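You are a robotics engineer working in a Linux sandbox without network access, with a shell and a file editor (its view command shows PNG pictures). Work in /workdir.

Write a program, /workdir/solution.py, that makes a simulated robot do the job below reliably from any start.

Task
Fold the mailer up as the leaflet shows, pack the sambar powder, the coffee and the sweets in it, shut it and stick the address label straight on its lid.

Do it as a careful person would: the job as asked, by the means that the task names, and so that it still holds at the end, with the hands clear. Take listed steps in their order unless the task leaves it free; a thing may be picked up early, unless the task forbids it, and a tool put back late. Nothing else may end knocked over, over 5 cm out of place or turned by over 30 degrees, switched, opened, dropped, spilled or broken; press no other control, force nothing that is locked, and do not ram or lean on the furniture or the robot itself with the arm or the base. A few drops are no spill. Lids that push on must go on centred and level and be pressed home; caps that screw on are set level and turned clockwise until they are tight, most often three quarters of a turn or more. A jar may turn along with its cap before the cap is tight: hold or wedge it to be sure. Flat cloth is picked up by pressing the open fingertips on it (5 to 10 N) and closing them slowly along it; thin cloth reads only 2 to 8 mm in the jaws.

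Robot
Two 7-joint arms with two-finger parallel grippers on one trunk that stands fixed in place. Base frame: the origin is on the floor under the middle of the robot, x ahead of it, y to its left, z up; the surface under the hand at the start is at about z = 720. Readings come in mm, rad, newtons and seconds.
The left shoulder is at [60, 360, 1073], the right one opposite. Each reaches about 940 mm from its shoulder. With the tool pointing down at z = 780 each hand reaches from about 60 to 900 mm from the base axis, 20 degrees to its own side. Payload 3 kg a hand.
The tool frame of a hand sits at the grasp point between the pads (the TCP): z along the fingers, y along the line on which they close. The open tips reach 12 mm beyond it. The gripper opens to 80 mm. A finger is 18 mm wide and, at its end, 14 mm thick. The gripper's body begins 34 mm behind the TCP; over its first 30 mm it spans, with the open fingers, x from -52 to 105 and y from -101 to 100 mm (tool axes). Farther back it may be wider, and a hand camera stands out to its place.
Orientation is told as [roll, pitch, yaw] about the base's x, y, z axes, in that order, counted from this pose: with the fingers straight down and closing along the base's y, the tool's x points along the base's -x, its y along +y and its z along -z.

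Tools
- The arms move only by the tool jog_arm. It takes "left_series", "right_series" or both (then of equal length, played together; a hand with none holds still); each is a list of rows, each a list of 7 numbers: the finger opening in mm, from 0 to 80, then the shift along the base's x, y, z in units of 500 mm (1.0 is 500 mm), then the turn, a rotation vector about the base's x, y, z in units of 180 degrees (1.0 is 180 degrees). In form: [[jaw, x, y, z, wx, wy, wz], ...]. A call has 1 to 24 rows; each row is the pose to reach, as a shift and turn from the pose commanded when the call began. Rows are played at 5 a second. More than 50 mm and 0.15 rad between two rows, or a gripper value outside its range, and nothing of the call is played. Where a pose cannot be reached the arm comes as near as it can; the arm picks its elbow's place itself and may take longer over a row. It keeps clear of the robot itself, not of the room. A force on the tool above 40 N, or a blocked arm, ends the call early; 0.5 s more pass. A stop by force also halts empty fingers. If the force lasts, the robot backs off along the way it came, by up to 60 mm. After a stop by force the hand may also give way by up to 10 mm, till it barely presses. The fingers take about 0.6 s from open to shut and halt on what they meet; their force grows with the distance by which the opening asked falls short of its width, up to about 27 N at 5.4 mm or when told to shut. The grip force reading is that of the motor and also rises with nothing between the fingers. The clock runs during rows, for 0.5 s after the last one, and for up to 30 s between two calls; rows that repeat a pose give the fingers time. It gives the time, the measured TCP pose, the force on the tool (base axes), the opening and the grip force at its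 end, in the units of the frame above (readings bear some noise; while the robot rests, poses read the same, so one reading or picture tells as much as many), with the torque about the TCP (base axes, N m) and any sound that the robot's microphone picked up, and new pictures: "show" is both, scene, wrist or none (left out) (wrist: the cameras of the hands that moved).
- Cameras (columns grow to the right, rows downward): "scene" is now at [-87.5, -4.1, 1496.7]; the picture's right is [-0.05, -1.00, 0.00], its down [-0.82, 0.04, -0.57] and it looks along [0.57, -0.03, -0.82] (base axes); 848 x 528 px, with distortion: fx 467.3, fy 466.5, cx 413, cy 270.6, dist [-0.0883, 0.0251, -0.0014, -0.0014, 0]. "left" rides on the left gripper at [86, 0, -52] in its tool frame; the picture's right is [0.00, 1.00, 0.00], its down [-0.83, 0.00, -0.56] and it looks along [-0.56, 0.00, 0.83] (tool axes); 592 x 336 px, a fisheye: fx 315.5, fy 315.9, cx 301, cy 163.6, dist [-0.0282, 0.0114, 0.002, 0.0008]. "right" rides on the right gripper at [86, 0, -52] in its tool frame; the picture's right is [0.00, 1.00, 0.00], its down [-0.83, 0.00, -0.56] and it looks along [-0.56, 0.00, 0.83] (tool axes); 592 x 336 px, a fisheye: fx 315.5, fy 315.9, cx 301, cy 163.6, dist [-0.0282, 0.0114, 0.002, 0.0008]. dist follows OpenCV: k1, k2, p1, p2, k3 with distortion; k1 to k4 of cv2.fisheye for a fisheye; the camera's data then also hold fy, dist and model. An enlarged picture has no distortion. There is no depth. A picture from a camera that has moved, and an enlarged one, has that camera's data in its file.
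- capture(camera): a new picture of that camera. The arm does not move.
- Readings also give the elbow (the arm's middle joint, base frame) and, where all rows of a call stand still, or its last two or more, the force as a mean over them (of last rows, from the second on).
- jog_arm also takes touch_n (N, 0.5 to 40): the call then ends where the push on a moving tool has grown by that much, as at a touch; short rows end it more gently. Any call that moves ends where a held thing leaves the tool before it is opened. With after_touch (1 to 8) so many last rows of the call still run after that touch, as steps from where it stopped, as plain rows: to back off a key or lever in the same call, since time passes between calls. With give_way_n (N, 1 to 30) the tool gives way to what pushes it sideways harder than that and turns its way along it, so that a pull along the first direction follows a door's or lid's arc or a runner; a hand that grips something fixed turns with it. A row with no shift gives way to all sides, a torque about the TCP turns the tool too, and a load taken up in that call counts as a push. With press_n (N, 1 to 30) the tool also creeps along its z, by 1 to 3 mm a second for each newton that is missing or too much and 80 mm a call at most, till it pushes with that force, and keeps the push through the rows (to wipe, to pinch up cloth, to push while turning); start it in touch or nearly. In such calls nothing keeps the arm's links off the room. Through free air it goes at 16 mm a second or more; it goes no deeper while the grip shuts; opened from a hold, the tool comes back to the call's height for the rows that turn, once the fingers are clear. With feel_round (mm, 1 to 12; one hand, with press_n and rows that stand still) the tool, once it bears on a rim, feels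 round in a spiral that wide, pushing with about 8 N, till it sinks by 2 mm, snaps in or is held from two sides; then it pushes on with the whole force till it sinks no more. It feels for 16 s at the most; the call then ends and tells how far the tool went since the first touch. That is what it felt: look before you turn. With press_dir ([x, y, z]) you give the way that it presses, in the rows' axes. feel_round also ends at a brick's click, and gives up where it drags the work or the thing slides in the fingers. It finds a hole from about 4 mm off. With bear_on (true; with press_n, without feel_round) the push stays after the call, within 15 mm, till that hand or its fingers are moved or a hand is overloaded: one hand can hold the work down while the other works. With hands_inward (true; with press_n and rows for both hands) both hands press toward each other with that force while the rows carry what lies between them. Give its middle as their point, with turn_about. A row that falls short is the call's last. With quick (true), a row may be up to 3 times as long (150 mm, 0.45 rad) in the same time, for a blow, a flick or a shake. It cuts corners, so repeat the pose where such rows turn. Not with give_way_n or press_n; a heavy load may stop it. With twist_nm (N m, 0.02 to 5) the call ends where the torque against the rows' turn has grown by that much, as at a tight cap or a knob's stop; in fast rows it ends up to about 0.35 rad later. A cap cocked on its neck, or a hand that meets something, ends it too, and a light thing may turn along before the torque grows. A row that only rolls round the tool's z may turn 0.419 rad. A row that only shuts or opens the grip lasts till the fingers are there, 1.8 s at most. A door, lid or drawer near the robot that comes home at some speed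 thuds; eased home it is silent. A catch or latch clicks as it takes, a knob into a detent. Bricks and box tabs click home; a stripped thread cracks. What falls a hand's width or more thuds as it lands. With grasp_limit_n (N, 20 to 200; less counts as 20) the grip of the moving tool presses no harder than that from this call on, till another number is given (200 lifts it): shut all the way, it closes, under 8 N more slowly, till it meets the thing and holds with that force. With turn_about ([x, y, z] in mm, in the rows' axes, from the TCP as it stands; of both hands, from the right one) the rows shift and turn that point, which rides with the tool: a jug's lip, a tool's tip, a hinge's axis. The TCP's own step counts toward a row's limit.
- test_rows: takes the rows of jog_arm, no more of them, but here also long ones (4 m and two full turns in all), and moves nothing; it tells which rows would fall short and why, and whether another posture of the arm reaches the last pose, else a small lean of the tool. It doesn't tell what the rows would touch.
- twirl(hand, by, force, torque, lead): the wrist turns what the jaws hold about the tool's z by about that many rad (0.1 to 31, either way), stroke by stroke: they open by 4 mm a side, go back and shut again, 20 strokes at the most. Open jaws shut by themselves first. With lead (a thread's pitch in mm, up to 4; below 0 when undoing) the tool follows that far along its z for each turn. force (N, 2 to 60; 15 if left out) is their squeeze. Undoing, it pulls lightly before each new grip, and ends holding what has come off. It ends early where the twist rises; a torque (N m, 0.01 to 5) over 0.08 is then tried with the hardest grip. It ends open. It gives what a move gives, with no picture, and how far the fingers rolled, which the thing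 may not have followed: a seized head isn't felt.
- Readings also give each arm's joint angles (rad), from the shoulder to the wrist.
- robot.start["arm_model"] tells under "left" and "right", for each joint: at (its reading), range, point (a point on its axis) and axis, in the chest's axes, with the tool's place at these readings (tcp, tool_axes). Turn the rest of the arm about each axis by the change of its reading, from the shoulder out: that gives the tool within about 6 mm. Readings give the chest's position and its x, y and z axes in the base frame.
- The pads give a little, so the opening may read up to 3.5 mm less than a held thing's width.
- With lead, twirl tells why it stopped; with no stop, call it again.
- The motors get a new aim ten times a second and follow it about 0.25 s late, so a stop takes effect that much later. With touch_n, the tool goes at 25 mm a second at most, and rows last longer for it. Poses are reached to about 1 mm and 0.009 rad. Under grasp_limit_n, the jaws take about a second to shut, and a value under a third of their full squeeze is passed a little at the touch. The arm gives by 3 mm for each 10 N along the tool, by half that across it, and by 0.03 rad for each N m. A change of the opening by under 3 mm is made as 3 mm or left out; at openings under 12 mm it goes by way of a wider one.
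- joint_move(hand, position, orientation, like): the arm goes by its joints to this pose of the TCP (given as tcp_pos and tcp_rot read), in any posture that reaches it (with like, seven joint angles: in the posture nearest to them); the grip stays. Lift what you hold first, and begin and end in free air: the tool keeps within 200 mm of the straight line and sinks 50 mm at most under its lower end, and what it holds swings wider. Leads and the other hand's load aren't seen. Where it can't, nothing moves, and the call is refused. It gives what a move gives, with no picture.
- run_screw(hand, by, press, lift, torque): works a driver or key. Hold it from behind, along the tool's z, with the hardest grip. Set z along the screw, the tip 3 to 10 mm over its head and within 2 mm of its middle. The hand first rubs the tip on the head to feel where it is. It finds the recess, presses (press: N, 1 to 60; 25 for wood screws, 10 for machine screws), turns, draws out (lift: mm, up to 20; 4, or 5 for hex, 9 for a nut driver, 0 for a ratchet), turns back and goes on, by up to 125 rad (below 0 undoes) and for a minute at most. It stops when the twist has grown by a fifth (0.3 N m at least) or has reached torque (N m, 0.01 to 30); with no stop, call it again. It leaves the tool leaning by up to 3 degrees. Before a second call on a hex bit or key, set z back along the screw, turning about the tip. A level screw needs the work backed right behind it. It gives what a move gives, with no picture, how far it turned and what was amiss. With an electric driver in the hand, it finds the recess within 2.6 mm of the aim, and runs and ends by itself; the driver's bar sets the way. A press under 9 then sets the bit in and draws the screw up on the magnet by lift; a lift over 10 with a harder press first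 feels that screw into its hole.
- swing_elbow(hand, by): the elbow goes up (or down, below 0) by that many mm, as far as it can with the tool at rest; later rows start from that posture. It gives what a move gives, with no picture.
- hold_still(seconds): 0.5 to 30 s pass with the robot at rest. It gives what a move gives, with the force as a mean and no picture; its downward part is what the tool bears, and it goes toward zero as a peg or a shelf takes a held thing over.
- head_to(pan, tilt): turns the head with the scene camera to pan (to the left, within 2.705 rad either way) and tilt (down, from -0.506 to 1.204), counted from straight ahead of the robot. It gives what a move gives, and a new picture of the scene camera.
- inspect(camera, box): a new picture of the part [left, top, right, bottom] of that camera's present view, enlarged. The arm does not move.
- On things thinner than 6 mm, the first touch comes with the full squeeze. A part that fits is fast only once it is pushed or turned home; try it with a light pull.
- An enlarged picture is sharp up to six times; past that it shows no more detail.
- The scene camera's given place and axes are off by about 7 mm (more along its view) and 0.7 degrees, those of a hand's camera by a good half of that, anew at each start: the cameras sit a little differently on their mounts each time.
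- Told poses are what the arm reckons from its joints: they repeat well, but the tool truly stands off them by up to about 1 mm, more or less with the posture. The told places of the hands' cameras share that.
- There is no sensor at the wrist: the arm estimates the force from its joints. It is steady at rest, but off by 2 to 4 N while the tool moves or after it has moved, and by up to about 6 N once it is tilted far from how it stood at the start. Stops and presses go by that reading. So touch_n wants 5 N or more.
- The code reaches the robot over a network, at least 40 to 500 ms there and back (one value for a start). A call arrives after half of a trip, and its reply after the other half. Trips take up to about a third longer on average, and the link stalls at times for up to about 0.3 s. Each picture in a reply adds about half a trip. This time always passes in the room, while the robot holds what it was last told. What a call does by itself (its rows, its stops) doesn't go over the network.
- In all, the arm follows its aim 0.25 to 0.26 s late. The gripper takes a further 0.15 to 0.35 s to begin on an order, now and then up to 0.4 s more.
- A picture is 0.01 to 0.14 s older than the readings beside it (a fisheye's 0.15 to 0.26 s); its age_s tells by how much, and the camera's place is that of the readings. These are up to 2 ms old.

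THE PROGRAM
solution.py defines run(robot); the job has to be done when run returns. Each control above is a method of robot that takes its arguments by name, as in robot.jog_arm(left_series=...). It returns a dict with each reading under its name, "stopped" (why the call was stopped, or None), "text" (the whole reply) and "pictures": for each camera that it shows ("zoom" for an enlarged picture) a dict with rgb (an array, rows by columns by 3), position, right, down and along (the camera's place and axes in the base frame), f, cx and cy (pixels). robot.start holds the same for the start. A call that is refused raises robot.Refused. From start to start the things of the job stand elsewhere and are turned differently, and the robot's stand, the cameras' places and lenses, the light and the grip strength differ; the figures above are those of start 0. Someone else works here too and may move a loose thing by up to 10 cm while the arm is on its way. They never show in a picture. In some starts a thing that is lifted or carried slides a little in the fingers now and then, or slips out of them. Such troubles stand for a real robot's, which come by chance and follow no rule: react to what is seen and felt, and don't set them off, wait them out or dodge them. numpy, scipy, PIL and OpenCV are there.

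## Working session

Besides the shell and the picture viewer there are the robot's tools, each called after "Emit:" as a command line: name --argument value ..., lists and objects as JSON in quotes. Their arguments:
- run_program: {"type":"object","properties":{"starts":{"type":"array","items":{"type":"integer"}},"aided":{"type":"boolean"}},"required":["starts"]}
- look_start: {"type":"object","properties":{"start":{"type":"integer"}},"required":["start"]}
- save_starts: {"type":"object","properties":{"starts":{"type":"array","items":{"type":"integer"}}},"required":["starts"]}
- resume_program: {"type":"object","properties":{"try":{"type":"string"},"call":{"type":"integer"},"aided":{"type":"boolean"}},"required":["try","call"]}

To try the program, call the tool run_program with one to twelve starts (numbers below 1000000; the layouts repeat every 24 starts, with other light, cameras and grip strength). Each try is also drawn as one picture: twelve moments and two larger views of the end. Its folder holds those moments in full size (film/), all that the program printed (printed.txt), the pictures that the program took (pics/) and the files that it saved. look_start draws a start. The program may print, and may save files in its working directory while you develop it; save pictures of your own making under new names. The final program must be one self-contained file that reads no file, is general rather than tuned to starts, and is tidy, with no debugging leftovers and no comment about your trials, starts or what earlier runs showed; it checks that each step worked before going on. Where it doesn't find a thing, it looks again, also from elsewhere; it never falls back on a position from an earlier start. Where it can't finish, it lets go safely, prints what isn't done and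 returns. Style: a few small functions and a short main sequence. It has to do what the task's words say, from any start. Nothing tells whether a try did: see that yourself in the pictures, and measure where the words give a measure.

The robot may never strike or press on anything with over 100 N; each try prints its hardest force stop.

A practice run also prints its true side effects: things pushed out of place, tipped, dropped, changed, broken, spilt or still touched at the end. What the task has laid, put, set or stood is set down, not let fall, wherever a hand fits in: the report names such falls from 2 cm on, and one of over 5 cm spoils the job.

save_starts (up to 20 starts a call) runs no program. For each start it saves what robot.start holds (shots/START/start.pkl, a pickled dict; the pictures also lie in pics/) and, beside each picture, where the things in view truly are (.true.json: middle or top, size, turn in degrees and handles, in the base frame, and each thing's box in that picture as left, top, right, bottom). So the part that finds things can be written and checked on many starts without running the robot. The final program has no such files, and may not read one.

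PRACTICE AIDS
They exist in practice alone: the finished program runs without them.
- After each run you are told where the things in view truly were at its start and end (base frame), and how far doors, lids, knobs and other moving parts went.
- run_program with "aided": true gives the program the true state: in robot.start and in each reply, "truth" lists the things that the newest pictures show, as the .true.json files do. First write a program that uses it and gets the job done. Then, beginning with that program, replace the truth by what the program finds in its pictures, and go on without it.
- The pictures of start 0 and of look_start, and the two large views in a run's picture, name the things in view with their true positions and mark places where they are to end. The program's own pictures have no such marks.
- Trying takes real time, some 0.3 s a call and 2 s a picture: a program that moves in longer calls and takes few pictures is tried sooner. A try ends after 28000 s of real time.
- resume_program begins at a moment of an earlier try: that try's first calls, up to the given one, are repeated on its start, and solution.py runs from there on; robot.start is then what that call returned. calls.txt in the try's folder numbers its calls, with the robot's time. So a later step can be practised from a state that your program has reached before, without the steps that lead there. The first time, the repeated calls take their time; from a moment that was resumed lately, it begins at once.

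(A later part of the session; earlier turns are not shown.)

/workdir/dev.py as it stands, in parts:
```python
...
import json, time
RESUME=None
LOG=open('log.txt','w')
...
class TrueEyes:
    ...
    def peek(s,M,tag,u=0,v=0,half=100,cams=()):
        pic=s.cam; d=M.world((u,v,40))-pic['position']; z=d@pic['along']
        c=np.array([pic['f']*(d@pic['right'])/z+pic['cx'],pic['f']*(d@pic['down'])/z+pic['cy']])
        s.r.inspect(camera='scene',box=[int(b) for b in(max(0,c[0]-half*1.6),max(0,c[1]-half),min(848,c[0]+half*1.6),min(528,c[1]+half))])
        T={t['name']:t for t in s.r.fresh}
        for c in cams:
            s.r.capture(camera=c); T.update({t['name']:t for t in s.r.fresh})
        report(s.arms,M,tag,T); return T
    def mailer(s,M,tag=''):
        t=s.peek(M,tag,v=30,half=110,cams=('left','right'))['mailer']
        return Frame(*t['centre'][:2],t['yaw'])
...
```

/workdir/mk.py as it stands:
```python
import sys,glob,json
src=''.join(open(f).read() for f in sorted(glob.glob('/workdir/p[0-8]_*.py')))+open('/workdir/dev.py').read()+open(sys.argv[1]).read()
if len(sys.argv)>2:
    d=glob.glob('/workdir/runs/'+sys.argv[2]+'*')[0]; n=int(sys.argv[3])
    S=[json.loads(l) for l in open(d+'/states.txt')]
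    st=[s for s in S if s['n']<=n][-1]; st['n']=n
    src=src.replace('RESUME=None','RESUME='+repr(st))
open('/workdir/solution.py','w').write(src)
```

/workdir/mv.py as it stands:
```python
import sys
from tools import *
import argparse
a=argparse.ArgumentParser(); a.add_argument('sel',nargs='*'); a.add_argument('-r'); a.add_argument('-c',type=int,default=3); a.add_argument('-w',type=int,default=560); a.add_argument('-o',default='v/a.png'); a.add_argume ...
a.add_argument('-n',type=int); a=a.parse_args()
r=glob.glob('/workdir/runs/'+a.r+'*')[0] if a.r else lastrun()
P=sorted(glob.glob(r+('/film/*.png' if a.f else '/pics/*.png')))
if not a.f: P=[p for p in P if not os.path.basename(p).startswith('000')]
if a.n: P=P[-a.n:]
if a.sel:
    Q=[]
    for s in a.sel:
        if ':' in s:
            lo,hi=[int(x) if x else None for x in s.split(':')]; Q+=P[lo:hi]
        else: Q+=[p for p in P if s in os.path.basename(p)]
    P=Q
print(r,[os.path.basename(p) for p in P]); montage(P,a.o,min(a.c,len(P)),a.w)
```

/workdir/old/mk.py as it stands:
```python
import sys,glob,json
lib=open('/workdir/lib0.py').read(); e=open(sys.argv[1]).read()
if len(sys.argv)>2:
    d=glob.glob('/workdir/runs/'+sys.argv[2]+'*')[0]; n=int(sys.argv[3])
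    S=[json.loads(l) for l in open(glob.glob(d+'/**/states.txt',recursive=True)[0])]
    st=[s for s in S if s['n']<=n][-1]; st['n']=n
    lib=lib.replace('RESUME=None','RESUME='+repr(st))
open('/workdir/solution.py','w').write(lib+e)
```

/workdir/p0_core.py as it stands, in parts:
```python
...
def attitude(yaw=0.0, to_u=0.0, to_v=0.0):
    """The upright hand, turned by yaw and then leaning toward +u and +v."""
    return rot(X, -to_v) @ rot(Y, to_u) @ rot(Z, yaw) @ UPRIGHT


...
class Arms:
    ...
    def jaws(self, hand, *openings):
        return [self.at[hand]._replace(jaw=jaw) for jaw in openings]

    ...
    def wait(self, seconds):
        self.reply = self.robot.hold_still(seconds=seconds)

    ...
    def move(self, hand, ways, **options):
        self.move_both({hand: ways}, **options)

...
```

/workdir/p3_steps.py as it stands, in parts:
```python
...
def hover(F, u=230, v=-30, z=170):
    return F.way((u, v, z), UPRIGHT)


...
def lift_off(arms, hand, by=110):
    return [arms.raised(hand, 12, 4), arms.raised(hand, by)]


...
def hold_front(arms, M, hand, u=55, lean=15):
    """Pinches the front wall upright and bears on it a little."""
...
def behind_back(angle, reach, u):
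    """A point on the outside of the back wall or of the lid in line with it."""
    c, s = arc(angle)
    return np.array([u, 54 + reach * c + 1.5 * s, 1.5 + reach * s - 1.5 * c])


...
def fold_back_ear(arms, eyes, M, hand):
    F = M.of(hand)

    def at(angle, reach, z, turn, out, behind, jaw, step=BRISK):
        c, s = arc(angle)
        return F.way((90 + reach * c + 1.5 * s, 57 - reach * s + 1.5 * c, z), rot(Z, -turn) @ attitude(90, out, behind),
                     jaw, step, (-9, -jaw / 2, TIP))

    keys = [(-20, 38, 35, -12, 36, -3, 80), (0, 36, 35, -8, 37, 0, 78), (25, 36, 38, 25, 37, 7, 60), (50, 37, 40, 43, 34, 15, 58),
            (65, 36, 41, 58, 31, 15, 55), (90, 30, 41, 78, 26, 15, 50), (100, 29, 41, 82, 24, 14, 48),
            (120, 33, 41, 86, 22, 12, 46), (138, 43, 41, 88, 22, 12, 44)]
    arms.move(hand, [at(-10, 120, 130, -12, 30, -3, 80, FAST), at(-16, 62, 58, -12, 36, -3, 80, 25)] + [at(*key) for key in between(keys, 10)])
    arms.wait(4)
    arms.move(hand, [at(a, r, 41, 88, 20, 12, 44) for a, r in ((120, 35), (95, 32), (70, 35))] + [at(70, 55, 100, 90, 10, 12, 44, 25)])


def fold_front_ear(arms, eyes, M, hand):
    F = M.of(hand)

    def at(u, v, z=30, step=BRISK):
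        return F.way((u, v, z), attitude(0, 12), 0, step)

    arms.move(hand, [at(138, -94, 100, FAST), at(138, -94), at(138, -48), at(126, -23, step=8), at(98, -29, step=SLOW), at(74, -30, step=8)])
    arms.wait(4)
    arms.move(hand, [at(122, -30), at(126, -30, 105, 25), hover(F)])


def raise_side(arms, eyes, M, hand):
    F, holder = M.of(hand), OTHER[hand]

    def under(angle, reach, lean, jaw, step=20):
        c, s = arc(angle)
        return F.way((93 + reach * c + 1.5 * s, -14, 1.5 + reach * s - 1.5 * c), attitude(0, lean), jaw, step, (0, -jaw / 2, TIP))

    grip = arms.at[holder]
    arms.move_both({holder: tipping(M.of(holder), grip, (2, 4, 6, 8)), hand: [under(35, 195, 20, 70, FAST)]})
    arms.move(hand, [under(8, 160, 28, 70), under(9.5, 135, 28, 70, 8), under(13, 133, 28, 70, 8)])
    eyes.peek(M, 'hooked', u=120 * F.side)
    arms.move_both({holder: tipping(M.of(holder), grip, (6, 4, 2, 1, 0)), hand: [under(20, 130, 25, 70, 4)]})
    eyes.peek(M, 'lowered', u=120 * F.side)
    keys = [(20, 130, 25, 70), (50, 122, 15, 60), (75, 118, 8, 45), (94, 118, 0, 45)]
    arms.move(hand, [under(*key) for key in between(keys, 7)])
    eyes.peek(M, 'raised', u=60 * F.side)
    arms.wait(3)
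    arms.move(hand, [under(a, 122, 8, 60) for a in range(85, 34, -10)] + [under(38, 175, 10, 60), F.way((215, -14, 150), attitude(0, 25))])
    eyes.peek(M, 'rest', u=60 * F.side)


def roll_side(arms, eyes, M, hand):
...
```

Emit:
resume_program --try "050_start5" --call 74 --aided true

```text
start 5: the program ran to its end; ended at 233 s after 47 calls; force stops 0; side effects: parcel front is still touched; picture: runs/052_start5/film.png
truly, at the start (base frame, mm): mailer middle [489.0, -22.0, 721.0], turned -83.0 degrees; sambar powder middle [494.0, 397.0, 738.0], turned -135.0 degrees; mailer inside top [493.0, -22.0, 723.0], turned -83.0 degrees; coffee middle [558.0, 342.0, 738.0], turned -131.0 degrees; sweets middle [623.0, 287.0, 738.0], turned -127.0 degrees; address label middle [505.0, -467.0, 795.0], turned -46.0 degrees; mailer left inner wall middle [464.0, 179.0, 721.0], turned to 0.0 degrees (shut 90.0, open 0.0); mailer left wall top middle [468.0, 142.0, 721.0], turned to 0.0 degrees (shut 90.0, open 0.0); parcel goods board middle [558.0, 342.0, 724.0], turned -131.0 degrees; mailer left outer wall middle [473.0, 105.0, 721.0], turned to -0.0 degrees (shut 90.0, open 0.0); mailer left front ear middle [389.0, 80.0, 721.0], turned to -0.0 degrees (shut 90.0, open 0.0); mailer left back ear middle [561.0, 102.0, 721.0], turned to 0.0 degrees (shut 90.0, open 0.0); mailer right lid wing middle [677.0, -107.0, 721.0], turned to 0.0 degrees (shut 90.0, open 0.0); mailer right back ear middle [590.0, -124.0, 721.0], turned to 0.0 degrees (shut 90.0, open 0.0); mailer right inner wall middle [515.0, -224.0, 721.0], turned to 0.0 degrees (shut 90.0, open 0.0); mailer right wall top middle [510.0, -187.0, 721.0], turned to 0.0 degrees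 (shut 90.0, open 0.0)
truly, at the end (base frame, mm): mailer middle [475.0, -18.0, 722.0], turned -96.0 degrees; sambar powder middle [494.0, 397.0, 738.0], turned -135.0 degrees; mailer inside top [479.0, -18.0, 723.0], turned -96.0 degrees; sweets middle [623.0, 287.0, 738.0], turned -127.0 degrees; address label middle [505.0, -467.0, 795.0], turned -46.0 degrees; mailer front wall middle [421.0, -12.0, 756.0], turned to 89.6 degrees (shut 90.0, open 0.0); mailer left front ear middle [433.0, 101.0, 755.0], turned to 0.1 degrees (shut 90.0, open 0.0); mailer left outer wall middle [488.0, 109.0, 722.0], turned to 0.5 degrees (shut 90.0, open 0.0); mailer back wall middle [536.0, -24.0, 755.0], turned to 78.3 degrees (shut 90.0, open 0.0); mailer left wall top middle [492.0, 147.0, 722.0], turned to 1.2 degrees (shut 90.0, open 0.0); mailer left back ear middle [551.0, 88.0, 753.0], turned to -7.9 degrees (shut 90.0, open 0.0); mailer right front ear middle [435.0, -105.0, 755.0], turned to 88.0 degrees (shut 90.0, open 0.0); mailer left lid wing middle [564.0, 81.0, 840.0], turned to 1.2 degrees (shut 90.0, open 0.0); mailer right wall top middle [461.0, -154.0, 779.0], turned to 33.7 degrees (shut 90.0, open 0.0); mailer lid middle [553.0, -26.0, 841.0], turned to 0.4 degrees (shut 90.0, open 0.0); mailer left inner wall middle [496.0, 184.0, 724.0], turned to 1.3 degrees (shut 90.0, open 0.0)
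truly, parts that move: mailer left inner wall turns from 90 (shut) to 0 (open) degrees: 0 at the start, 0 to 1.3 on the way, 1.3 at the end; mailer left wall top turns from 90 (shut) to 0 (open) degrees: 0 at the start, -0.3 to 2.9 on the way, 1.2 at the end; mailer left outer wall turns from 90 (shut) to 0 (open) degrees: -0 at the start, -0 to 2.7 on the way, 0.5 at the end; mailer left front ear turns from 90 (shut) to 0 (open) degrees: -0 at the start, -0 to 0.1 on the way, 0.1 at the end; mailer left back ear turns from 90 (shut) to 0 (open) degrees: 0 at the start, -8 to 0 on the way, -7.9 at the end; mailer right lid wing turns from 90 (shut) to 0 (open) degrees: 0 at the start, 0 to 0 on the way, 0 at the end; mailer right back ear turns from 90 (shut) to 0 (open) degrees: 0 at the start, 0 to 134.5 on the way, 89.8 at the end; mailer right inner wall turns from 90 (shut) to 0 (open) degrees: 0 at the start, -0.1 to 119.8 on the way, 119.8 at the end
```

```bash
cd /workdir && ./lg | sed 's/ g70.4//; s/LBE=-8//'; python3 mv.py zoom -w 400 -c 4 | tail -1 >/dev/null
```

```text
== 052_start5
[82] BE t=167 |l F(-2 -2 21) |r F(1 0 0) g43.9 q5=-1.8 q6=1.1 | FW=78  RBE=78 M(470 -20 722 -97)
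[89] EARS t=182 |l F(-1 0 20) |r F(1 -0 -1) g0.0 | BW=78  M(474 -20 722 -96)
[94] held t=189 |l F(-1 1 8) g2.7 |r F(1 -1 -1) g0.0 | BW=77 FW=90  RBE=77 RFE=88 M(474 -19 721 -96)
[97] hooked t=194 |l F(1 3 -2) g2.7 |r F(1 1 -1) q5=-1.7 q6=0.7 | BW=77 FW=87  LOW=3 LWT=3 RBE=77 RFE=88 M(474 -17 742 -96 tilt 8)
[99] lowered t=197 |l F(-0 2 9) g2.7 |r F(1 1 -1) q5=-1.6 q6=0.8 | BW=77 FW=90  RBE=77 RFE=88 RIW=7 ROW=18 RWT=7 M(475 -19 722 -96)
[101] raised t=201 |l F(-0 1 9) g2.7 |r F(3 1 -1) g44.9 | BW=76 FW=90 RBE=89 RFE=90 RIW=5 ROW=90 RWT=6 M(475 -18 721 -96)
[104] rest t=209 |l F(0 1 8) g2.7 |r F(0 -1 -2) g0.0 | BW=76 FW=90  RFE=88 M(475 -19 721 -96)
[107] RAISED t=209 |l F(0 1 8) g2.7 |r F(0 -1 -2) g0.0 | BW=76 FW=90  RFE=88 M(475 -19 722 -96)
[109] over t=215 |l F(-2 1 8) g2.7 |r F(4 1 2) g70.0 | BW=76 FW=90  RBE=94 RFE=90 RIW=14 ROW=90 RWT=54 M(475 -18 722 -96)
  [110] STOP stopped in row 22 (right hand): the held thing left the tool; the commanded pose is now the measured one
[111] narrow t=221 |l F(2 2 0) g2.7 |r F(-4 -1 2) g17.9 | BW=76 FW=90  RBE=89 RFE=90 RIW=113 ROW=90 RWT=53 M(474 -19 722 -96)
[114] palm t=225 |l F(3 2 -1) g2.7 |r F(-3 -1 21) g18.0 | BW=77 FW=90  RBE=89 RFE=90 RIW=115 ROW=90 RWT=53 M(474 -19 721 -96)
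[117] shut t=227 |l F(1 1 3) g2.7 |r F(-2 -2 20) g14.3 | BW=78 FW=90 RBE=90 RFE=90 RIW=120 ROW=90 RWT=54 M(474 -19 722 -96)
[121] ROLLED t=232 |l F(-1 2 0) g2.7 |r F(-0 1 -2) g0.0 | BW=78 FW=90  RFE=88 RWT=34 M(475 -18 722 -96)
```

View /workdir/v/a.png

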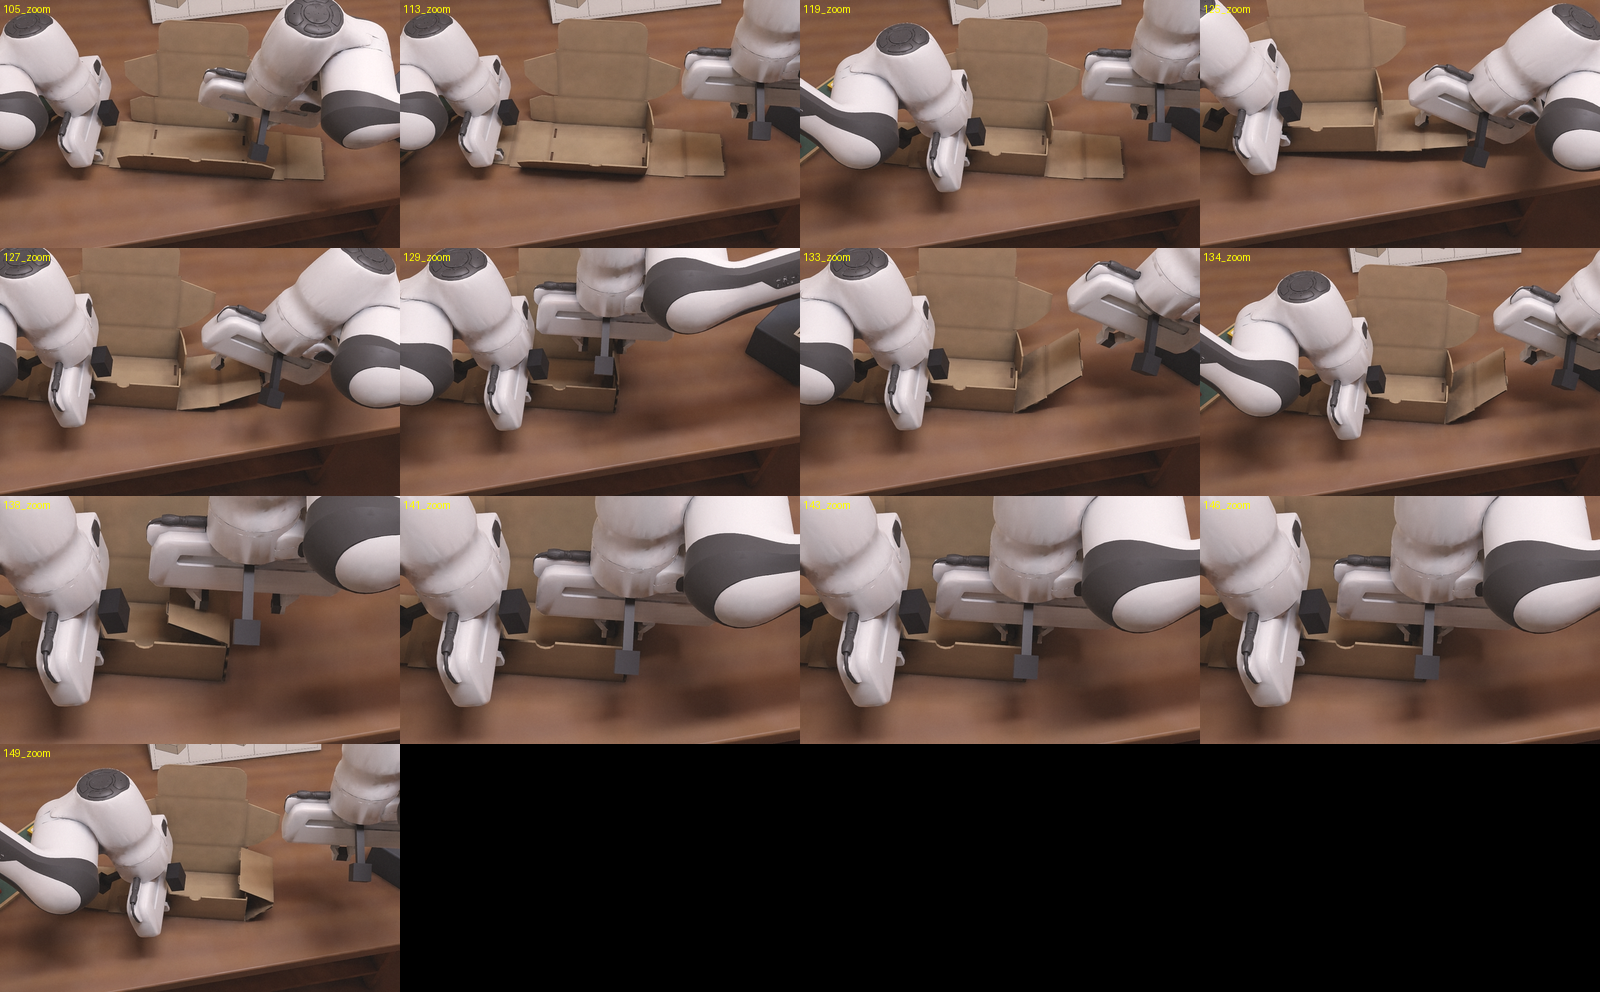

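```bash
cd /workdir && python3 - <<'E'
s=open('/workdir/p3_steps.py').read()
b=s.index('def raise_side')
s=s[:b]+'''def square_back(arms, eyes, M, hand):
    """Pushes the back wall upright, so that its ear lies low enough for the wall to roll over it."""
    F = M.of(hand)

    def at(angle, reach, step=20):
        return F.way(behind_back(angle, reach, 45), attitude(0, 0, 15), 0, step, (9, 0, TIP))

    arms.move(hand, [F.way((230, 20, 280), UPRIGHT), at(66, 285, FAST), at(66, 208), at(97, 208, 10)])
    eyes.peek(M, 'squared', cams=['left'])
    arms.wait(3)
    arms.move(hand, [at(78, 208, 8), at(78, 275), F.way((230, 20, 280), UPRIGHT), hover(F)])


'''+s[b:]
open('/workdir/p3_steps.py','w').write(s)
E
cat > m2.py <<'E'
def main(arms,eyes,M):
    square_back(arms,eyes,M,'right'); M=eyes.mailer(M,'SQ')
    arms.move('right',[M.way((215, -14, 150), attitude(0, 25))])
    roll_side(arms,eyes,M,'right'); M=eyes.mailer(M,'ROLLED')
E
python3 mk.py m2.py 052 107 && python3 fake.py 2>&1 | tail -2
```

```text
[131] ROLLED t=35 |l F(0 0 0) g80.1 |r F(0 0 0) g2.7 |  M(489 -22 721 -83)
```

Emit:
resume_program --try "052_start5" --call 107 --aided true

```text
start 5: the program ran to its end; ended at 249 s after 25 calls; force stops 0; side effects: parcel front is still touched; picture: runs/053_start5/film.png
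truly, at the start (base frame, mm): mailer middle [489.0, -22.0, 721.0], turned -83.0 degrees; sambar powder middle [494.0, 397.0, 738.0], turned -135.0 degrees; mailer inside top [493.0, -22.0, 723.0], turned -83.0 degrees; coffee middle [558.0, 342.0, 738.0], turned -131.0 degrees; sweets middle [623.0, 287.0, 738.0], turned -127.0 degrees; address label middle [505.0, -467.0, 795.0], turned -46.0 degrees; mailer left inner wall middle [464.0, 179.0, 721.0], turned to 0.0 degrees (shut 90.0, open 0.0); mailer left wall top middle [468.0, 142.0, 721.0], turned to 0.0 degrees (shut 90.0, open 0.0); parcel goods board middle [558.0, 342.0, 724.0], turned -131.0 degrees; mailer left outer wall middle [473.0, 105.0, 721.0], turned to -0.0 degrees (shut 90.0, open 0.0); mailer left front ear middle [389.0, 80.0, 721.0], turned to -0.0 degrees (shut 90.0, open 0.0); mailer left back ear middle [561.0, 102.0, 721.0], turned to 0.0 degrees (shut 90.0, open 0.0); mailer right lid wing middle [677.0, -107.0, 721.0], turned to 0.0 degrees (shut 90.0, open 0.0); mailer right back ear middle [590.0, -124.0, 721.0], turned to 0.0 degrees (shut 90.0, open 0.0); mailer right inner wall middle [515.0, -224.0, 721.0], turned to 0.0 degrees (shut 90.0, open 0.0); mailer right wall top middle [510.0, -187.0, 721.0], turned to 0.0 degrees (shut 90.0, open 0.0)
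truly, at the end (base frame, mm): mailer middle [474.0, -18.0, 722.0], turned -96.0 degrees; sambar powder middle [494.0, 397.0, 738.0], turned -135.0 degrees; mailer inside top [478.0, -19.0, 723.0], turned -96.0 degrees; sweets middle [623.0, 287.0, 738.0], turned -127.0 degrees; address label middle [505.0, -467.0, 795.0], turned -46.0 degrees; mailer front wall middle [421.0, -13.0, 756.0], turned to 89.9 degrees (shut 90.0, open 0.0); mailer left front ear middle [433.0, 101.0, 755.0], turned to 0.1 degrees (shut 90.0, open 0.0); mailer left outer wall middle [488.0, 109.0, 722.0], turned to 0.6 degrees (shut 90.0, open 0.0); mailer back wall middle [533.0, -25.0, 756.0], turned to 81.2 degrees (shut 90.0, open 0.0); mailer left back ear middle [548.0, 88.0, 754.0], turned to -7.9 degrees (shut 90.0, open 0.0); mailer left wall top middle [492.0, 147.0, 722.0], turned to 1.2 degrees (shut 90.0, open 0.0); mailer right front ear middle [435.0, -105.0, 755.0], turned to 88.0 degrees (shut 90.0, open 0.0); mailer left lid wing middle [556.0, 81.0, 841.0], turned to 1.2 degrees (shut 90.0, open 0.0); mailer lid middle [546.0, -26.0, 842.0], turned to 1.0 degrees (shut 90.0, open 0.0); mailer right wall top middle [460.0, -155.0, 779.0], turned to 39.8 degrees (shut 90.0, open 0.0); mailer left inner wall middle [496.0, 183.0, 724.0], turned to 1.3 degrees (shut 90.0, open 0.0)
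truly, parts that move: mailer left inner wall turns from 90 (shut) to 0 (open) degrees: 0 at the start, 0 to 1.3 on the way, 1.3 at the end; mailer left wall top turns from 90 (shut) to 0 (open) degrees: 0 at the start, -0.3 to 2.9 on the way, 1.2 at the end; mailer left outer wall turns from 90 (shut) to 0 (open) degrees: -0 at the start, -0 to 2.7 on the way, 0.6 at the end; mailer left front ear turns from 90 (shut) to 0 (open) degrees: -0 at the start, -0 to 0.1 on the way, 0.1 at the end; mailer left back ear turns from 90 (shut) to 0 (open) degrees: 0 at the start, -8 to 0 on the way, -7.9 at the end; mailer right lid wing turns from 90 (shut) to 0 (open) degrees: 0 at the start, 0 to 0 on the way, 0 at the end; mailer right back ear turns from 90 (shut) to 0 (open) degrees: 0 at the start, 0 to 134.5 on the way, 89.9 at the end; mailer right inner wall turns from 90 (shut) to 0 (open) degrees: 0 at the start, -0.1 to 109.1 on the way, 109.1 at the end
```

```bash
cd /workdir && ./lg | sed 's/ g70.4//; s/LBE=-8//'; python3 mv.py -w 400 -c 4 -n 12 | tail -1 >/dev/null
```

```text
== 053_start5
[112] squared t=217 |l F(1 -0 8) g2.7 |r F(0 1 1) g0.0 | BW=91 FW=90  RFE=88 lid=6 tuck=4 M(474 -19 722 -96 tilt 1)
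[117] SQ t=226 |l F(0 1 8) g2.7 |r F(-0 -0 1) g0.0 | BW=85 FW=90  RFE=88 M(475 -19 722 -96)
[120] over t=233 |l F(1 2 7) g2.7 |r F(5 2 0) g70.0 | BW=79 FW=90 RBE=90 RFE=90 RIW=14 ROW=90 RWT=53 M(475 -18 722 -96)
[122] narrow t=238 |l F(-0 1 7) g2.7 |r F(0 1 2) g15.1 | BW=80 FW=90  RBE=90 RFE=90 RIW=100 ROW=90 RWT=72 M(475 -18 721 -96)
[125] palm t=241 |l F(0 2 7) g2.7 |r F(2 -1 14) g15.1 | BW=81 FW=90  RBE=90 RFE=90 RIW=102 ROW=90 RWT=71 M(475 -18 721 -96)
[128] shut t=243 |l F(-0 1 7) g2.7 |r F(2 1 15) g11.2 | BW=81 FW=90  RBE=90 RFE=90 RIW=109 ROW=90 RWT=69 M(475 -18 721 -96)
[132] ROLLED t=248 |l F(-1 1 9) g2.7 |r F(1 -1 1) g0.0 | BW=81 FW=90  RFE=88 RWT=40 M(474 -18 722 -96)
```

View /workdir/v/a.png

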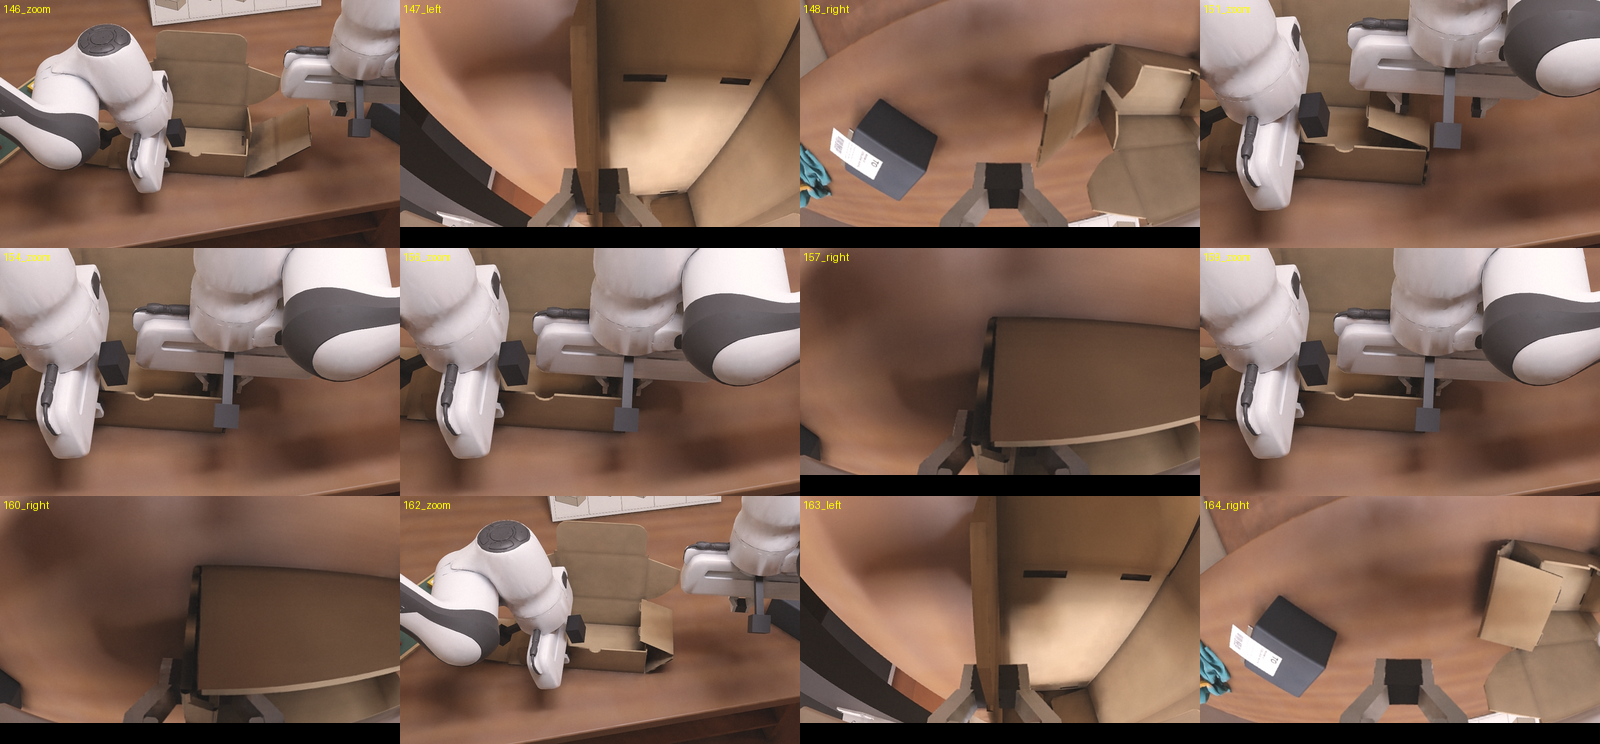

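```bash
cd /workdir && python3 - <<'E'
s=open('/workdir/p3_steps.py').read()
s=s.replace('''(90, 30, 41, 78, 26, 15, 50), (100, 29, 41, 82, 24, 14, 48),
            (120, 33, 41, 86, 22, 12, 46), (138, 43, 41, 88, 22, 12, 44)]''','''(90, 30, 41, 78, 26, 15, 50), (100, 29, 41, 82, 24, 14, 48),
            (120, 31, 41, 86, 24, 12, 46), (140, 35, 41, 88, 24, 12, 44), (158, 42, 41, 88, 24, 12, 44)]''')
s=s.replace("for a, r in ((120, 35), (95, 32), (70, 35))]","for a, r in ((140, 38), (120, 35), (95, 32), (70, 35))]")
s=s.replace("at(126, -23, step=8), at(98, -29, step=SLOW), at(74, -30, step=8)])","at(126, -18), at(98, -14), at(68, -24, step=8)])").replace("[at(122, -30), at(126, -30, 105, 25), hover(F)]","[at(98, -18), at(122, -20), at(126, -20, 105, 25), hover(F)]")
open('/workdir/p3_steps.py','w').write(s)
E
cat > m2.py <<'E'
def main(arms,eyes,M):
    fold_back_ear(arms,eyes,M,'right'); arms.move('right',[hover(M)]); M=eyes.mailer(M,'BE')
    arms.move('left',lift_off(arms,'left'))
    hold_front(arms,M,'left'); M=eyes.mailer(M,'held')
    fold_front_ear(arms,eyes,M,'right'); M=eyes.mailer(M,'EARS')
    square_back(arms,eyes,M,'right'); M=eyes.mailer(M,'SQ')
    raise_side(arms,eyes,M,'right'); M=eyes.mailer(M,'RAISED')
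    roll_side(arms,eyes,M,'right'); M=eyes.mailer(M,'ROLLED')
E
python3 mk.py m2.py 050 74 && python3 fake.py 2>&1 | tail -2
```

```text
[129] ROLLED t=87 |l F(0 0 0) g2.7 |r F(0 0 0) g2.7 |  M(489 -22 721 -83)
```

Emit:
resume_program --try "050_start5" --call 74 --aided true

```text
start 5: the program ran to its end; ended at 247 s after 56 calls; force stops 0; side effects: parcel front is still touched; picture: runs/054_start5/film.png
truly, at the start (base frame, mm): mailer middle [489.0, -22.0, 721.0], turned -83.0 degrees; sambar powder middle [494.0, 397.0, 738.0], turned -135.0 degrees; mailer inside top [493.0, -22.0, 723.0], turned -83.0 degrees; coffee middle [558.0, 342.0, 738.0], turned -131.0 degrees; sweets middle [623.0, 287.0, 738.0], turned -127.0 degrees; address label middle [505.0, -467.0, 795.0], turned -46.0 degrees; mailer left inner wall middle [464.0, 179.0, 721.0], turned to 0.0 degrees (shut 90.0, open 0.0); mailer left wall top middle [468.0, 142.0, 721.0], turned to 0.0 degrees (shut 90.0, open 0.0); parcel goods board middle [558.0, 342.0, 724.0], turned -131.0 degrees; mailer left outer wall middle [473.0, 105.0, 721.0], turned to -0.0 degrees (shut 90.0, open 0.0); mailer left front ear middle [389.0, 80.0, 721.0], turned to -0.0 degrees (shut 90.0, open 0.0); mailer left back ear middle [561.0, 102.0, 721.0], turned to 0.0 degrees (shut 90.0, open 0.0); mailer right lid wing middle [677.0, -107.0, 721.0], turned to 0.0 degrees (shut 90.0, open 0.0); mailer right back ear middle [590.0, -124.0, 721.0], turned to 0.0 degrees (shut 90.0, open 0.0); mailer right inner wall middle [515.0, -224.0, 721.0], turned to 0.0 degrees (shut 90.0, open 0.0); mailer right wall top middle [510.0, -187.0, 721.0], turned to 0.0 degrees (shut 90.0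, open 0.0)
truly, at the end (base frame, mm): mailer middle [471.0, -19.0, 722.0], turned -97.0 degrees; sambar powder middle [494.0, 397.0, 738.0], turned -135.0 degrees; mailer inside top [475.0, -19.0, 723.0], turned -97.0 degrees; sweets middle [623.0, 287.0, 738.0], turned -127.0 degrees; address label middle [505.0, -467.0, 795.0], turned -46.0 degrees; mailer front wall middle [417.0, -12.0, 756.0], turned to 89.5 degrees (shut 90.0, open 0.0); mailer left front ear middle [431.0, 101.0, 755.0], turned to 0.0 degrees (shut 90.0, open 0.0); mailer left outer wall middle [486.0, 108.0, 722.0], turned to 0.5 degrees (shut 90.0, open 0.0); mailer back wall middle [528.0, -26.0, 756.0], turned to 83.8 degrees (shut 90.0, open 0.0); mailer left back ear middle [545.0, 87.0, 754.0], turned to -7.9 degrees (shut 90.0, open 0.0); mailer left wall top middle [491.0, 146.0, 722.0], turned to 1.2 degrees (shut 90.0, open 0.0); mailer left lid wing middle [549.0, 80.0, 842.0], turned to 1.1 degrees (shut 90.0, open 0.0); mailer right front ear middle [430.0, -105.0, 755.0], turned to 88.5 degrees (shut 90.0, open 0.0); mailer lid middle [537.0, -27.0, 842.0], turned to 1.0 degrees (shut 90.0, open 0.0); mailer right wall top middle [455.0, -153.0, 779.0], turned to 47.9 degrees (shut 90.0, open 0.0); mailer left inner wall middle [496.0, 183.0, 724.0], turned to 1.3 degrees (shut 90.0, open 0.0)
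truly, parts that move: mailer left inner wall turns from 90 (shut) to 0 (open) degrees: 0 at the start, 0 to 1.3 on the way, 1.3 at the end; mailer left wall top turns from 90 (shut) to 0 (open) degrees: 0 at the start, -0.3 to 3.1 on the way, 1.2 at the end; mailer left outer wall turns from 90 (shut) to 0 (open) degrees: -0 at the start, -0 to 2.7 on the way, 0.5 at the end; mailer left front ear turns from 90 (shut) to 0 (open) degrees: -0 at the start, -0 to 0.1 on the way, 0 at the end; mailer left back ear turns from 90 (shut) to 0 (open) degrees: 0 at the start, -8 to 0 on the way, -7.9 at the end; mailer right lid wing turns from 90 (shut) to 0 (open) degrees: 0 at the start, 0 to 0 on the way, 0 at the end; mailer right back ear turns from 90 (shut) to 0 (open) degrees: 0 at the start, 0 to 145.7 on the way, 90.2 at the end; mailer right inner wall turns from 90 (shut) to 0 (open) degrees: 0 at the start, -0.1 to 92.5 on the way, 92.5 at the end
```

```bash
cd /workdir && ./lg | sed 's/ g70.4//; s/LBE=-8//'
```

```text
== 054_start5
[83] BE t=169 |l F(-2 -3 23) |r F(-0 1 -1) g0.0 |  M(470 -20 722 -97)
[88] held t=176 |l F(-2 1 11) g2.7 |r F(1 0 -0) g0.0 | BW=71 FW=90  RBE=84 M(470 -19 722 -97)
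[94] EARS t=189 |l F(-2 1 7) g2.7 |r F(1 0 -1) g0.0 | BW=71 FW=90  RBE=84 RFE=88 M(470 -19 721 -97)
[98] squared t=196 |l F(-1 -0 7) g2.7 |r F(3 3 1) g0.0 | BW=91 FW=90  RFE=88 lid=7 tuck=6 M(470 -19 722 -97 tilt 1)
[103] SQ t=205 |l F(-3 -0 8) g2.7 |r F(-0 1 0) g0.0 | BW=85 FW=90  RFE=88 M(470 -19 722 -97)
[106] hooked t=210 |l F(1 2 -0) g2.7 |r F(1 1 -2) g70.6 q5=-1.7 q6=0.8 | BW=84 FW=88  LOW=3 LWT=3 RBE=84 RFE=88 M(470 -18 743 -97 tilt 8)
[108] lowered t=212 |l F(-1 -1 10) g2.7 |r F(1 2 -3) g70.6 q5=-1.7 q6=0.8 | BW=84 FW=90  RBE=84 RFE=88 RIW=7 ROW=18 RWT=8 M(470 -19 722 -97)
[110] raised t=216 |l F(2 1 8) g2.7 |r F(1 -1 2) g45.1 | BW=83 FW=90  RBE=90 RFE=90 RIW=5 ROW=90 RWT=6 M(471 -19 722 -97)
[113] rest t=224 |l F(0 1 7) g2.7 |r F(-0 2 -0) g0.0 | BW=83 FW=90  RFE=88 M(471 -19 722 -97)
[116] RAISED t=224 |l F(0 1 7) g2.7 |r F(-0 2 -0) g0.0 | BW=83 FW=90  RFE=88 M(471 -19 722 -97)
[118] over t=230 |l F(-2 0 9) g2.7 |r F(4 -1 1) g69.4 | BW=82 FW=90  RBE=90 RFE=90 RIW=13 ROW=90 RWT=55 M(471 -19 722 -97)
[120] narrow t=236 |l F(-1 1 8) g2.7 |r F(-1 1 6) g17.7 q5=-1.6 q6=1.2 | BW=84 FW=90  RBE=90 RFE=90 RIW=82 ROW=90 RWT=84 M(471 -19 721 -97)
[123] palm t=238 |l F(-1 2 7) g2.7 |r F(4 -2 35) g17.5 q5=-1.6 q6=1.2 | BW=84 FW=90  RBE=90 RFE=90 RIW=85 ROW=90 RWT=81 M(471 -19 721 -97)
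[126] shut t=240 |l F(-1 2 7) g2.7 |r F(4 -3 34) g15.5 q5=-1.6 q6=1.2 | BW=84 FW=90  RBE=90 RFE=90 RIW=92 ROW=90 RWT=77 M(471 -19 721 -97)
[130] ROLLED t=247 |l F(-1 2 9) g2.7 |r F(1 1 1) g0.0 | BW=84 FW=90  RFE=88 RWT=48 M(471 -19 722 -97)
```

```bash
cd /workdir && cat > m2.py <<'E'
def main(arms,eyes,M):
    F=M; hand='right'
    def at(z,lean,jaw,u=89.5,step=3): return F.way((u,-12,z+9),attitude(0,lean),jaw,step,(0,0,TIP-9))
    def pk(tag): eyes.peek(M,tag,u=60,half=70,cams=['left'])
    arms.move(hand,[at(33,0,24,84),at(28,0,24,84)]); pk('low')
    arms.move(hand,[at(28,0,16,86.5)]+[at(28,0,0,87.5)]*4); pk('shut')
    for k in range(2):
        g=arms.gap(hand)
        arms.move(hand,[at(28,0,g+8,94.5-g/2)]*2+[at(28,-12,g+8,94.5-g/2)]+[at(28,-12,0,94.5-g/2)]*4); pk('leant')
        arms.move(hand,[at(28,l,0,np.interp(l,[-12,4],[94.5-g/2,89.5])) for l in range(-10,5,2)]); pk('rolled')
        if arms.gap(hand)<11: break
    arms.move(hand,[at(28,0,0)]); pk('level')
    arms.move(hand,[at(28,0,13,90.5)]*3+[at(23,0,13,90.5,1)]); pk('palm')
    arms.move(hand, arms.jaws(hand, 40, 40) + [at(34,0,40), at(110, 0, 40,step=25), hover(F)]); pk('off')
E
python3 mk.py m2.py 054 120 && python3 fake.py 2>&1 | tail -2
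```

```text
[141] off t=19 |l F(0 0 0) g80.1 |r F(0 0 0) g2.7 |  M(489 -22 721 -83)
```

Emit:
resume_program --try "054_start5" --call 120 --aided true

```text
start 5: the program ran to its end; ended at 257 s after 22 calls; force stops 0; side effects: parcel front is still touched; picture: runs/055_start5/film.png
truly, at the start (base frame, mm): mailer middle [489.0, -22.0, 721.0], turned -83.0 degrees; sambar powder middle [494.0, 397.0, 738.0], turned -135.0 degrees; mailer inside top [493.0, -22.0, 723.0], turned -83.0 degrees; coffee middle [558.0, 342.0, 738.0], turned -131.0 degrees; sweets middle [623.0, 287.0, 738.0], turned -127.0 degrees; address label middle [505.0, -467.0, 795.0], turned -46.0 degrees; mailer left inner wall middle [464.0, 179.0, 721.0], turned to 0.0 degrees (shut 90.0, open 0.0); mailer left wall top middle [468.0, 142.0, 721.0], turned to 0.0 degrees (shut 90.0, open 0.0); parcel goods board middle [558.0, 342.0, 724.0], turned -131.0 degrees; mailer left outer wall middle [473.0, 105.0, 721.0], turned to -0.0 degrees (shut 90.0, open 0.0); mailer left front ear middle [389.0, 80.0, 721.0], turned to -0.0 degrees (shut 90.0, open 0.0); mailer left back ear middle [561.0, 102.0, 721.0], turned to 0.0 degrees (shut 90.0, open 0.0); mailer right lid wing middle [677.0, -107.0, 721.0], turned to 0.0 degrees (shut 90.0, open 0.0); mailer right back ear middle [590.0, -124.0, 721.0], turned to 0.0 degrees (shut 90.0, open 0.0); mailer right inner wall middle [515.0, -224.0, 721.0], turned to 0.0 degrees (shut 90.0, open 0.0); mailer right wall top middle [510.0, -187.0, 721.0], turned to 0.0 degrees (shut 90.0, open 0.0)
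truly, at the end (base frame, mm): mailer middle [471.0, -19.0, 722.0], turned -97.0 degrees; sambar powder middle [494.0, 397.0, 738.0], turned -135.0 degrees; mailer inside top [475.0, -19.0, 723.0], turned -97.0 degrees; sweets middle [623.0, 287.0, 738.0], turned -127.0 degrees; address label middle [505.0, -467.0, 795.0], turned -46.0 degrees; mailer front wall middle [417.0, -12.0, 756.0], turned to 89.7 degrees (shut 90.0, open 0.0); mailer left front ear middle [431.0, 101.0, 755.0], turned to 0.0 degrees (shut 90.0, open 0.0); mailer left outer wall middle [486.0, 108.0, 722.0], turned to 0.5 degrees (shut 90.0, open 0.0); mailer back wall middle [528.0, -26.0, 756.0], turned to 83.7 degrees (shut 90.0, open 0.0); mailer left back ear middle [545.0, 87.0, 754.0], turned to -7.9 degrees (shut 90.0, open 0.0); mailer left wall top middle [491.0, 146.0, 722.0], turned to 1.2 degrees (shut 90.0, open 0.0); mailer left lid wing middle [549.0, 80.0, 842.0], turned to 1.1 degrees (shut 90.0, open 0.0); mailer right front ear middle [430.0, -105.0, 755.0], turned to 89.5 degrees (shut 90.0, open 0.0); mailer lid middle [537.0, -27.0, 842.0], turned to 1.0 degrees (shut 90.0, open 0.0); mailer right inner wall middle [461.0, -103.0, 759.0], turned to 107.5 degrees (shut 90.0, open 0.0); mailer right wall top middle [460.0, -108.0, 792.0], turned to 69.5 degrees (shut 90.0, open 0.0)
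truly, parts that move: mailer left inner wall turns from 90 (shut) to 0 (open) degrees: 0 at the start, 0 to 0.3 on the way, 0.3 at the end; mailer left wall top turns from 90 (shut) to 0 (open) degrees: 0 at the start, -0.3 to 3.1 on the way, 1.2 at the end; mailer left outer wall turns from 90 (shut) to 0 (open) degrees: -0 at the start, -0 to 2.7 on the way, 0.5 at the end; mailer left front ear turns from 90 (shut) to 0 (open) degrees: -0 at the start, -0 to 0.1 on the way, 0 at the end; mailer left back ear turns from 90 (shut) to 0 (open) degrees: 0 at the start, -8 to 0 on the way, -7.9 at the end; mailer right lid wing turns from 90 (shut) to 0 (open) degrees: 0 at the start, 0 to 0 on the way, 0 at the end; mailer right back ear turns from 90 (shut) to 0 (open) degrees: 0 at the start, 0 to 145.7 on the way, 89.5 at the end; mailer right inner wall turns from 90 (shut) to 0 (open) degrees: 0 at the start, -0.1 to 119.9 on the way, 107.5 at the end
```

```bash
cd /workdir && ./lg | sed 's/ g70.4//; s/LBE=-8//'
```

```text
== 055_start5
[124] low t=238 |l F(-1 1 8) g2.7 |r F(3 2 2) g21.9 q5=-1.6 q6=1.2 | BW=84 FW=90  RBE=90 RFE=90 RIW=79 ROW=90 RWT=85 M(471 -19 721 -97)
[127] shut t=240 |l F(-3 1 8) g2.7 |r F(7 -0 2) g9.2 q5=-1.6 q6=1.2 | BW=84 FW=90  RBE=90 RFE=90 RIW=111 ROW=90 RWT=69 M(471 -18 721 -97)
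[130] leant t=243 |l F(-1 1 7) g2.7 |r F(4 -2 3) g11.7 | BW=84 FW=90  RBE=90 RFE=90 RIW=113 ROW=90 RWT=67 M(471 -19 721 -97)
[133] rolled t=247 |l F(-1 1 7) g2.7 |r F(1 1 4) g9.2 q5=-1.7 q6=1.1 | BW=84 FW=90  RBE=90 RFE=90 RIW=120 ROW=90 RWT=60 M(471 -18 721 -97)
[136] level t=248 |l F(-2 0 7) g2.7 |r F(2 0 4) g8.8 q5=-1.6 q6=1.2 | BW=84 FW=90  RBE=90 RFE=90 RIW=117 ROW=90 RWT=63 M(471 -18 721 -97)
[139] palm t=251 |l F(-1 1 6) g2.7 |r F(3 -1 17) g12.9 q5=-1.6 q6=1.2 | BW=84 FW=90  RBE=90 RFE=90 RIW=107 ROW=90 RWT=70 M(471 -18 721 -97)
[142] off t=256 |l F(-0 1 7) g2.7 |r F(0 1 -1) g0.0 | BW=84 FW=90  RFE=90 RIW=108 RWT=70 M(471 -19 722 -97)
```

```bash
cd /workdir && sed -i "s/={t\['now'\]:.0f}\" for t in things/={t['now']:.{PREC}f}\" for t in things/; s/^RESUME=None/RESUME=None\nPREC=0/" dev.py && cat > m2.py <<'E'
PREC=1
def main(arms,eyes,M):
    F=M; hand='right'
    def at(z,lean,jaw,u=89.5,step=3): return F.way((u,-12,z+9),attitude(0,lean),jaw,step,(0,0,TIP-9))
    def pk(tag): eyes.peek(M,tag,u=60,half=70,cams=['left'])
    arms.move(hand,[at(28,0,0,89.5)]); pk('centred')
    arms.move(hand,[at(28,4,0,89.5)]); pk('lean4')
    arms.move(hand,[at(28,2,16,96.5,1.5)]+[at(28,2,16,96.5)]*2); pk('out')
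    for z in (26,24,22,20):
        arms.move(hand,[at(z,2,16,96.5,1)]); pk(f'z{z}')
    arms.move(hand, arms.jaws(hand, 40, 40) + [at(34,0,40), at(110, 0, 40,step=25), hover(F)]); pk('off')
E
python3 mk.py m2.py 055 127 && python3 fake.py 2>&1 | tail -2
```

```text
[151] off t=18 |l F(0 0 0) g80.1 |r F(0 0 0) g2.7 |  M(489 -22 721 -83)
```

Emit:
resume_program --try "055_start5" --call 127 --aided true

```text
start 5: the program ran to its end; ended at 257 s after 25 calls; force stops 0; side effects: parcel front is still touched; picture: runs/056_start5/film.png
truly, at the start (base frame, mm): mailer middle [489.0, -22.0, 721.0], turned -83.0 degrees; sambar powder middle [494.0, 397.0, 738.0], turned -135.0 degrees; mailer inside top [493.0, -22.0, 723.0], turned -83.0 degrees; coffee middle [558.0, 342.0, 738.0], turned -131.0 degrees; sweets middle [623.0, 287.0, 738.0], turned -127.0 degrees; address label middle [505.0, -467.0, 795.0], turned -46.0 degrees; mailer left inner wall middle [464.0, 179.0, 721.0], turned to 0.0 degrees (shut 90.0, open 0.0); mailer left wall top middle [468.0, 142.0, 721.0], turned to 0.0 degrees (shut 90.0, open 0.0); parcel goods board middle [558.0, 342.0, 724.0], turned -131.0 degrees; mailer left outer wall middle [473.0, 105.0, 721.0], turned to -0.0 degrees (shut 90.0, open 0.0); mailer left front ear middle [389.0, 80.0, 721.0], turned to -0.0 degrees (shut 90.0, open 0.0); mailer left back ear middle [561.0, 102.0, 721.0], turned to 0.0 degrees (shut 90.0, open 0.0); mailer right lid wing middle [677.0, -107.0, 721.0], turned to 0.0 degrees (shut 90.0, open 0.0); mailer right back ear middle [590.0, -124.0, 721.0], turned to 0.0 degrees (shut 90.0, open 0.0); mailer right inner wall middle [515.0, -224.0, 721.0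], turned to 0.0 degrees (shut 90.0, open 0.0); mailer right wall top middle [510.0, -187.0, 721.0], turned to 0.0 degrees (shut 90.0, open 0.0)
truly, at the end (base frame, mm): mailer middle [471.0, -19.0, 722.0], turned -97.0 degrees; sambar powder middle [494.0, 397.0, 738.0], turned -135.0 degrees; mailer inside top [475.0, -20.0, 723.0], turned -97.0 degrees; sweets middle [623.0, 287.0, 738.0], turned -127.0 degrees; address label middle [505.0, -467.0, 795.0], turned -46.0 degrees; mailer front wall middle [417.0, -13.0, 756.0], turned to 89.7 degrees (shut 90.0, open 0.0); mailer left front ear middle [431.0, 100.0, 755.0], turned to 0.0 degrees (shut 90.0, open 0.0); mailer left outer wall middle [486.0, 108.0, 722.0], turned to 0.5 degrees (shut 90.0, open 0.0); mailer back wall middle [528.0, -26.0, 756.0], turned to 83.6 degrees (shut 90.0, open 0.0); mailer left back ear middle [545.0, 86.0, 754.0], turned to -7.9 degrees (shut 90.0, open 0.0); mailer left wall top middle [491.0, 145.0, 722.0], turned to 1.2 degrees (shut 90.0, open 0.0); mailer left lid wing middle [549.0, 80.0, 842.0], turned to 1.1 degrees (shut 90.0, open 0.0); mailer right front ear middle [430.0, -105.0, 755.0], turned to 88.5 degrees (shut 90.0, open 0.0); mailer lid middle [537.0, -27.0, 842.0], turned to 1.0 degrees (shut 90.0, open 0.0); mailer right wall top middle [454.0, -154.0, 779.0], turned to 47.9 degrees (shut 90.0, open 0.0); mailer left inner wall middle [495.0, 182.0, 724.0], turned to 1.2 degrees (shut 90.0, open 0.0)
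truly, parts that move: mailer left inner wall turns from 90 (shut) to 0 (open) degrees: 0 at the start, 0 to 1.2 on the way, 1.2 at the end; mailer left wall top turns from 90 (shut) to 0 (open) degrees: 0 at the start, 0 to 1.2 on the way, 1.2 at the end; mailer left outer wall turns from 90 (shut) to 0 (open) degrees: -0 at the start, -0 to 0.6 on the way, 0.5 at the end; mailer left front ear turns from 90 (shut) to 0 (open) degrees: -0 at the start, -0 to -0 on the way, 0 at the end; mailer left back ear turns from 90 (shut) to 0 (open) degrees: 0 at the start, -7.9 to 0 on the way, -7.9 at the end; mailer right lid wing turns from 90 (shut) to 0 (open) degrees: 0 at the start, 0 to 0 on the way, 0 at the end; mailer right back ear turns from 90 (shut) to 0 (open) degrees: 0 at the start, 0 to 89.9 on the way, 89.5 at the end; mailer right inner wall turns from 90 (shut) to 0 (open) degrees: 0 at the start, 0 to 114.4 on the way, 107.8 at the end
```

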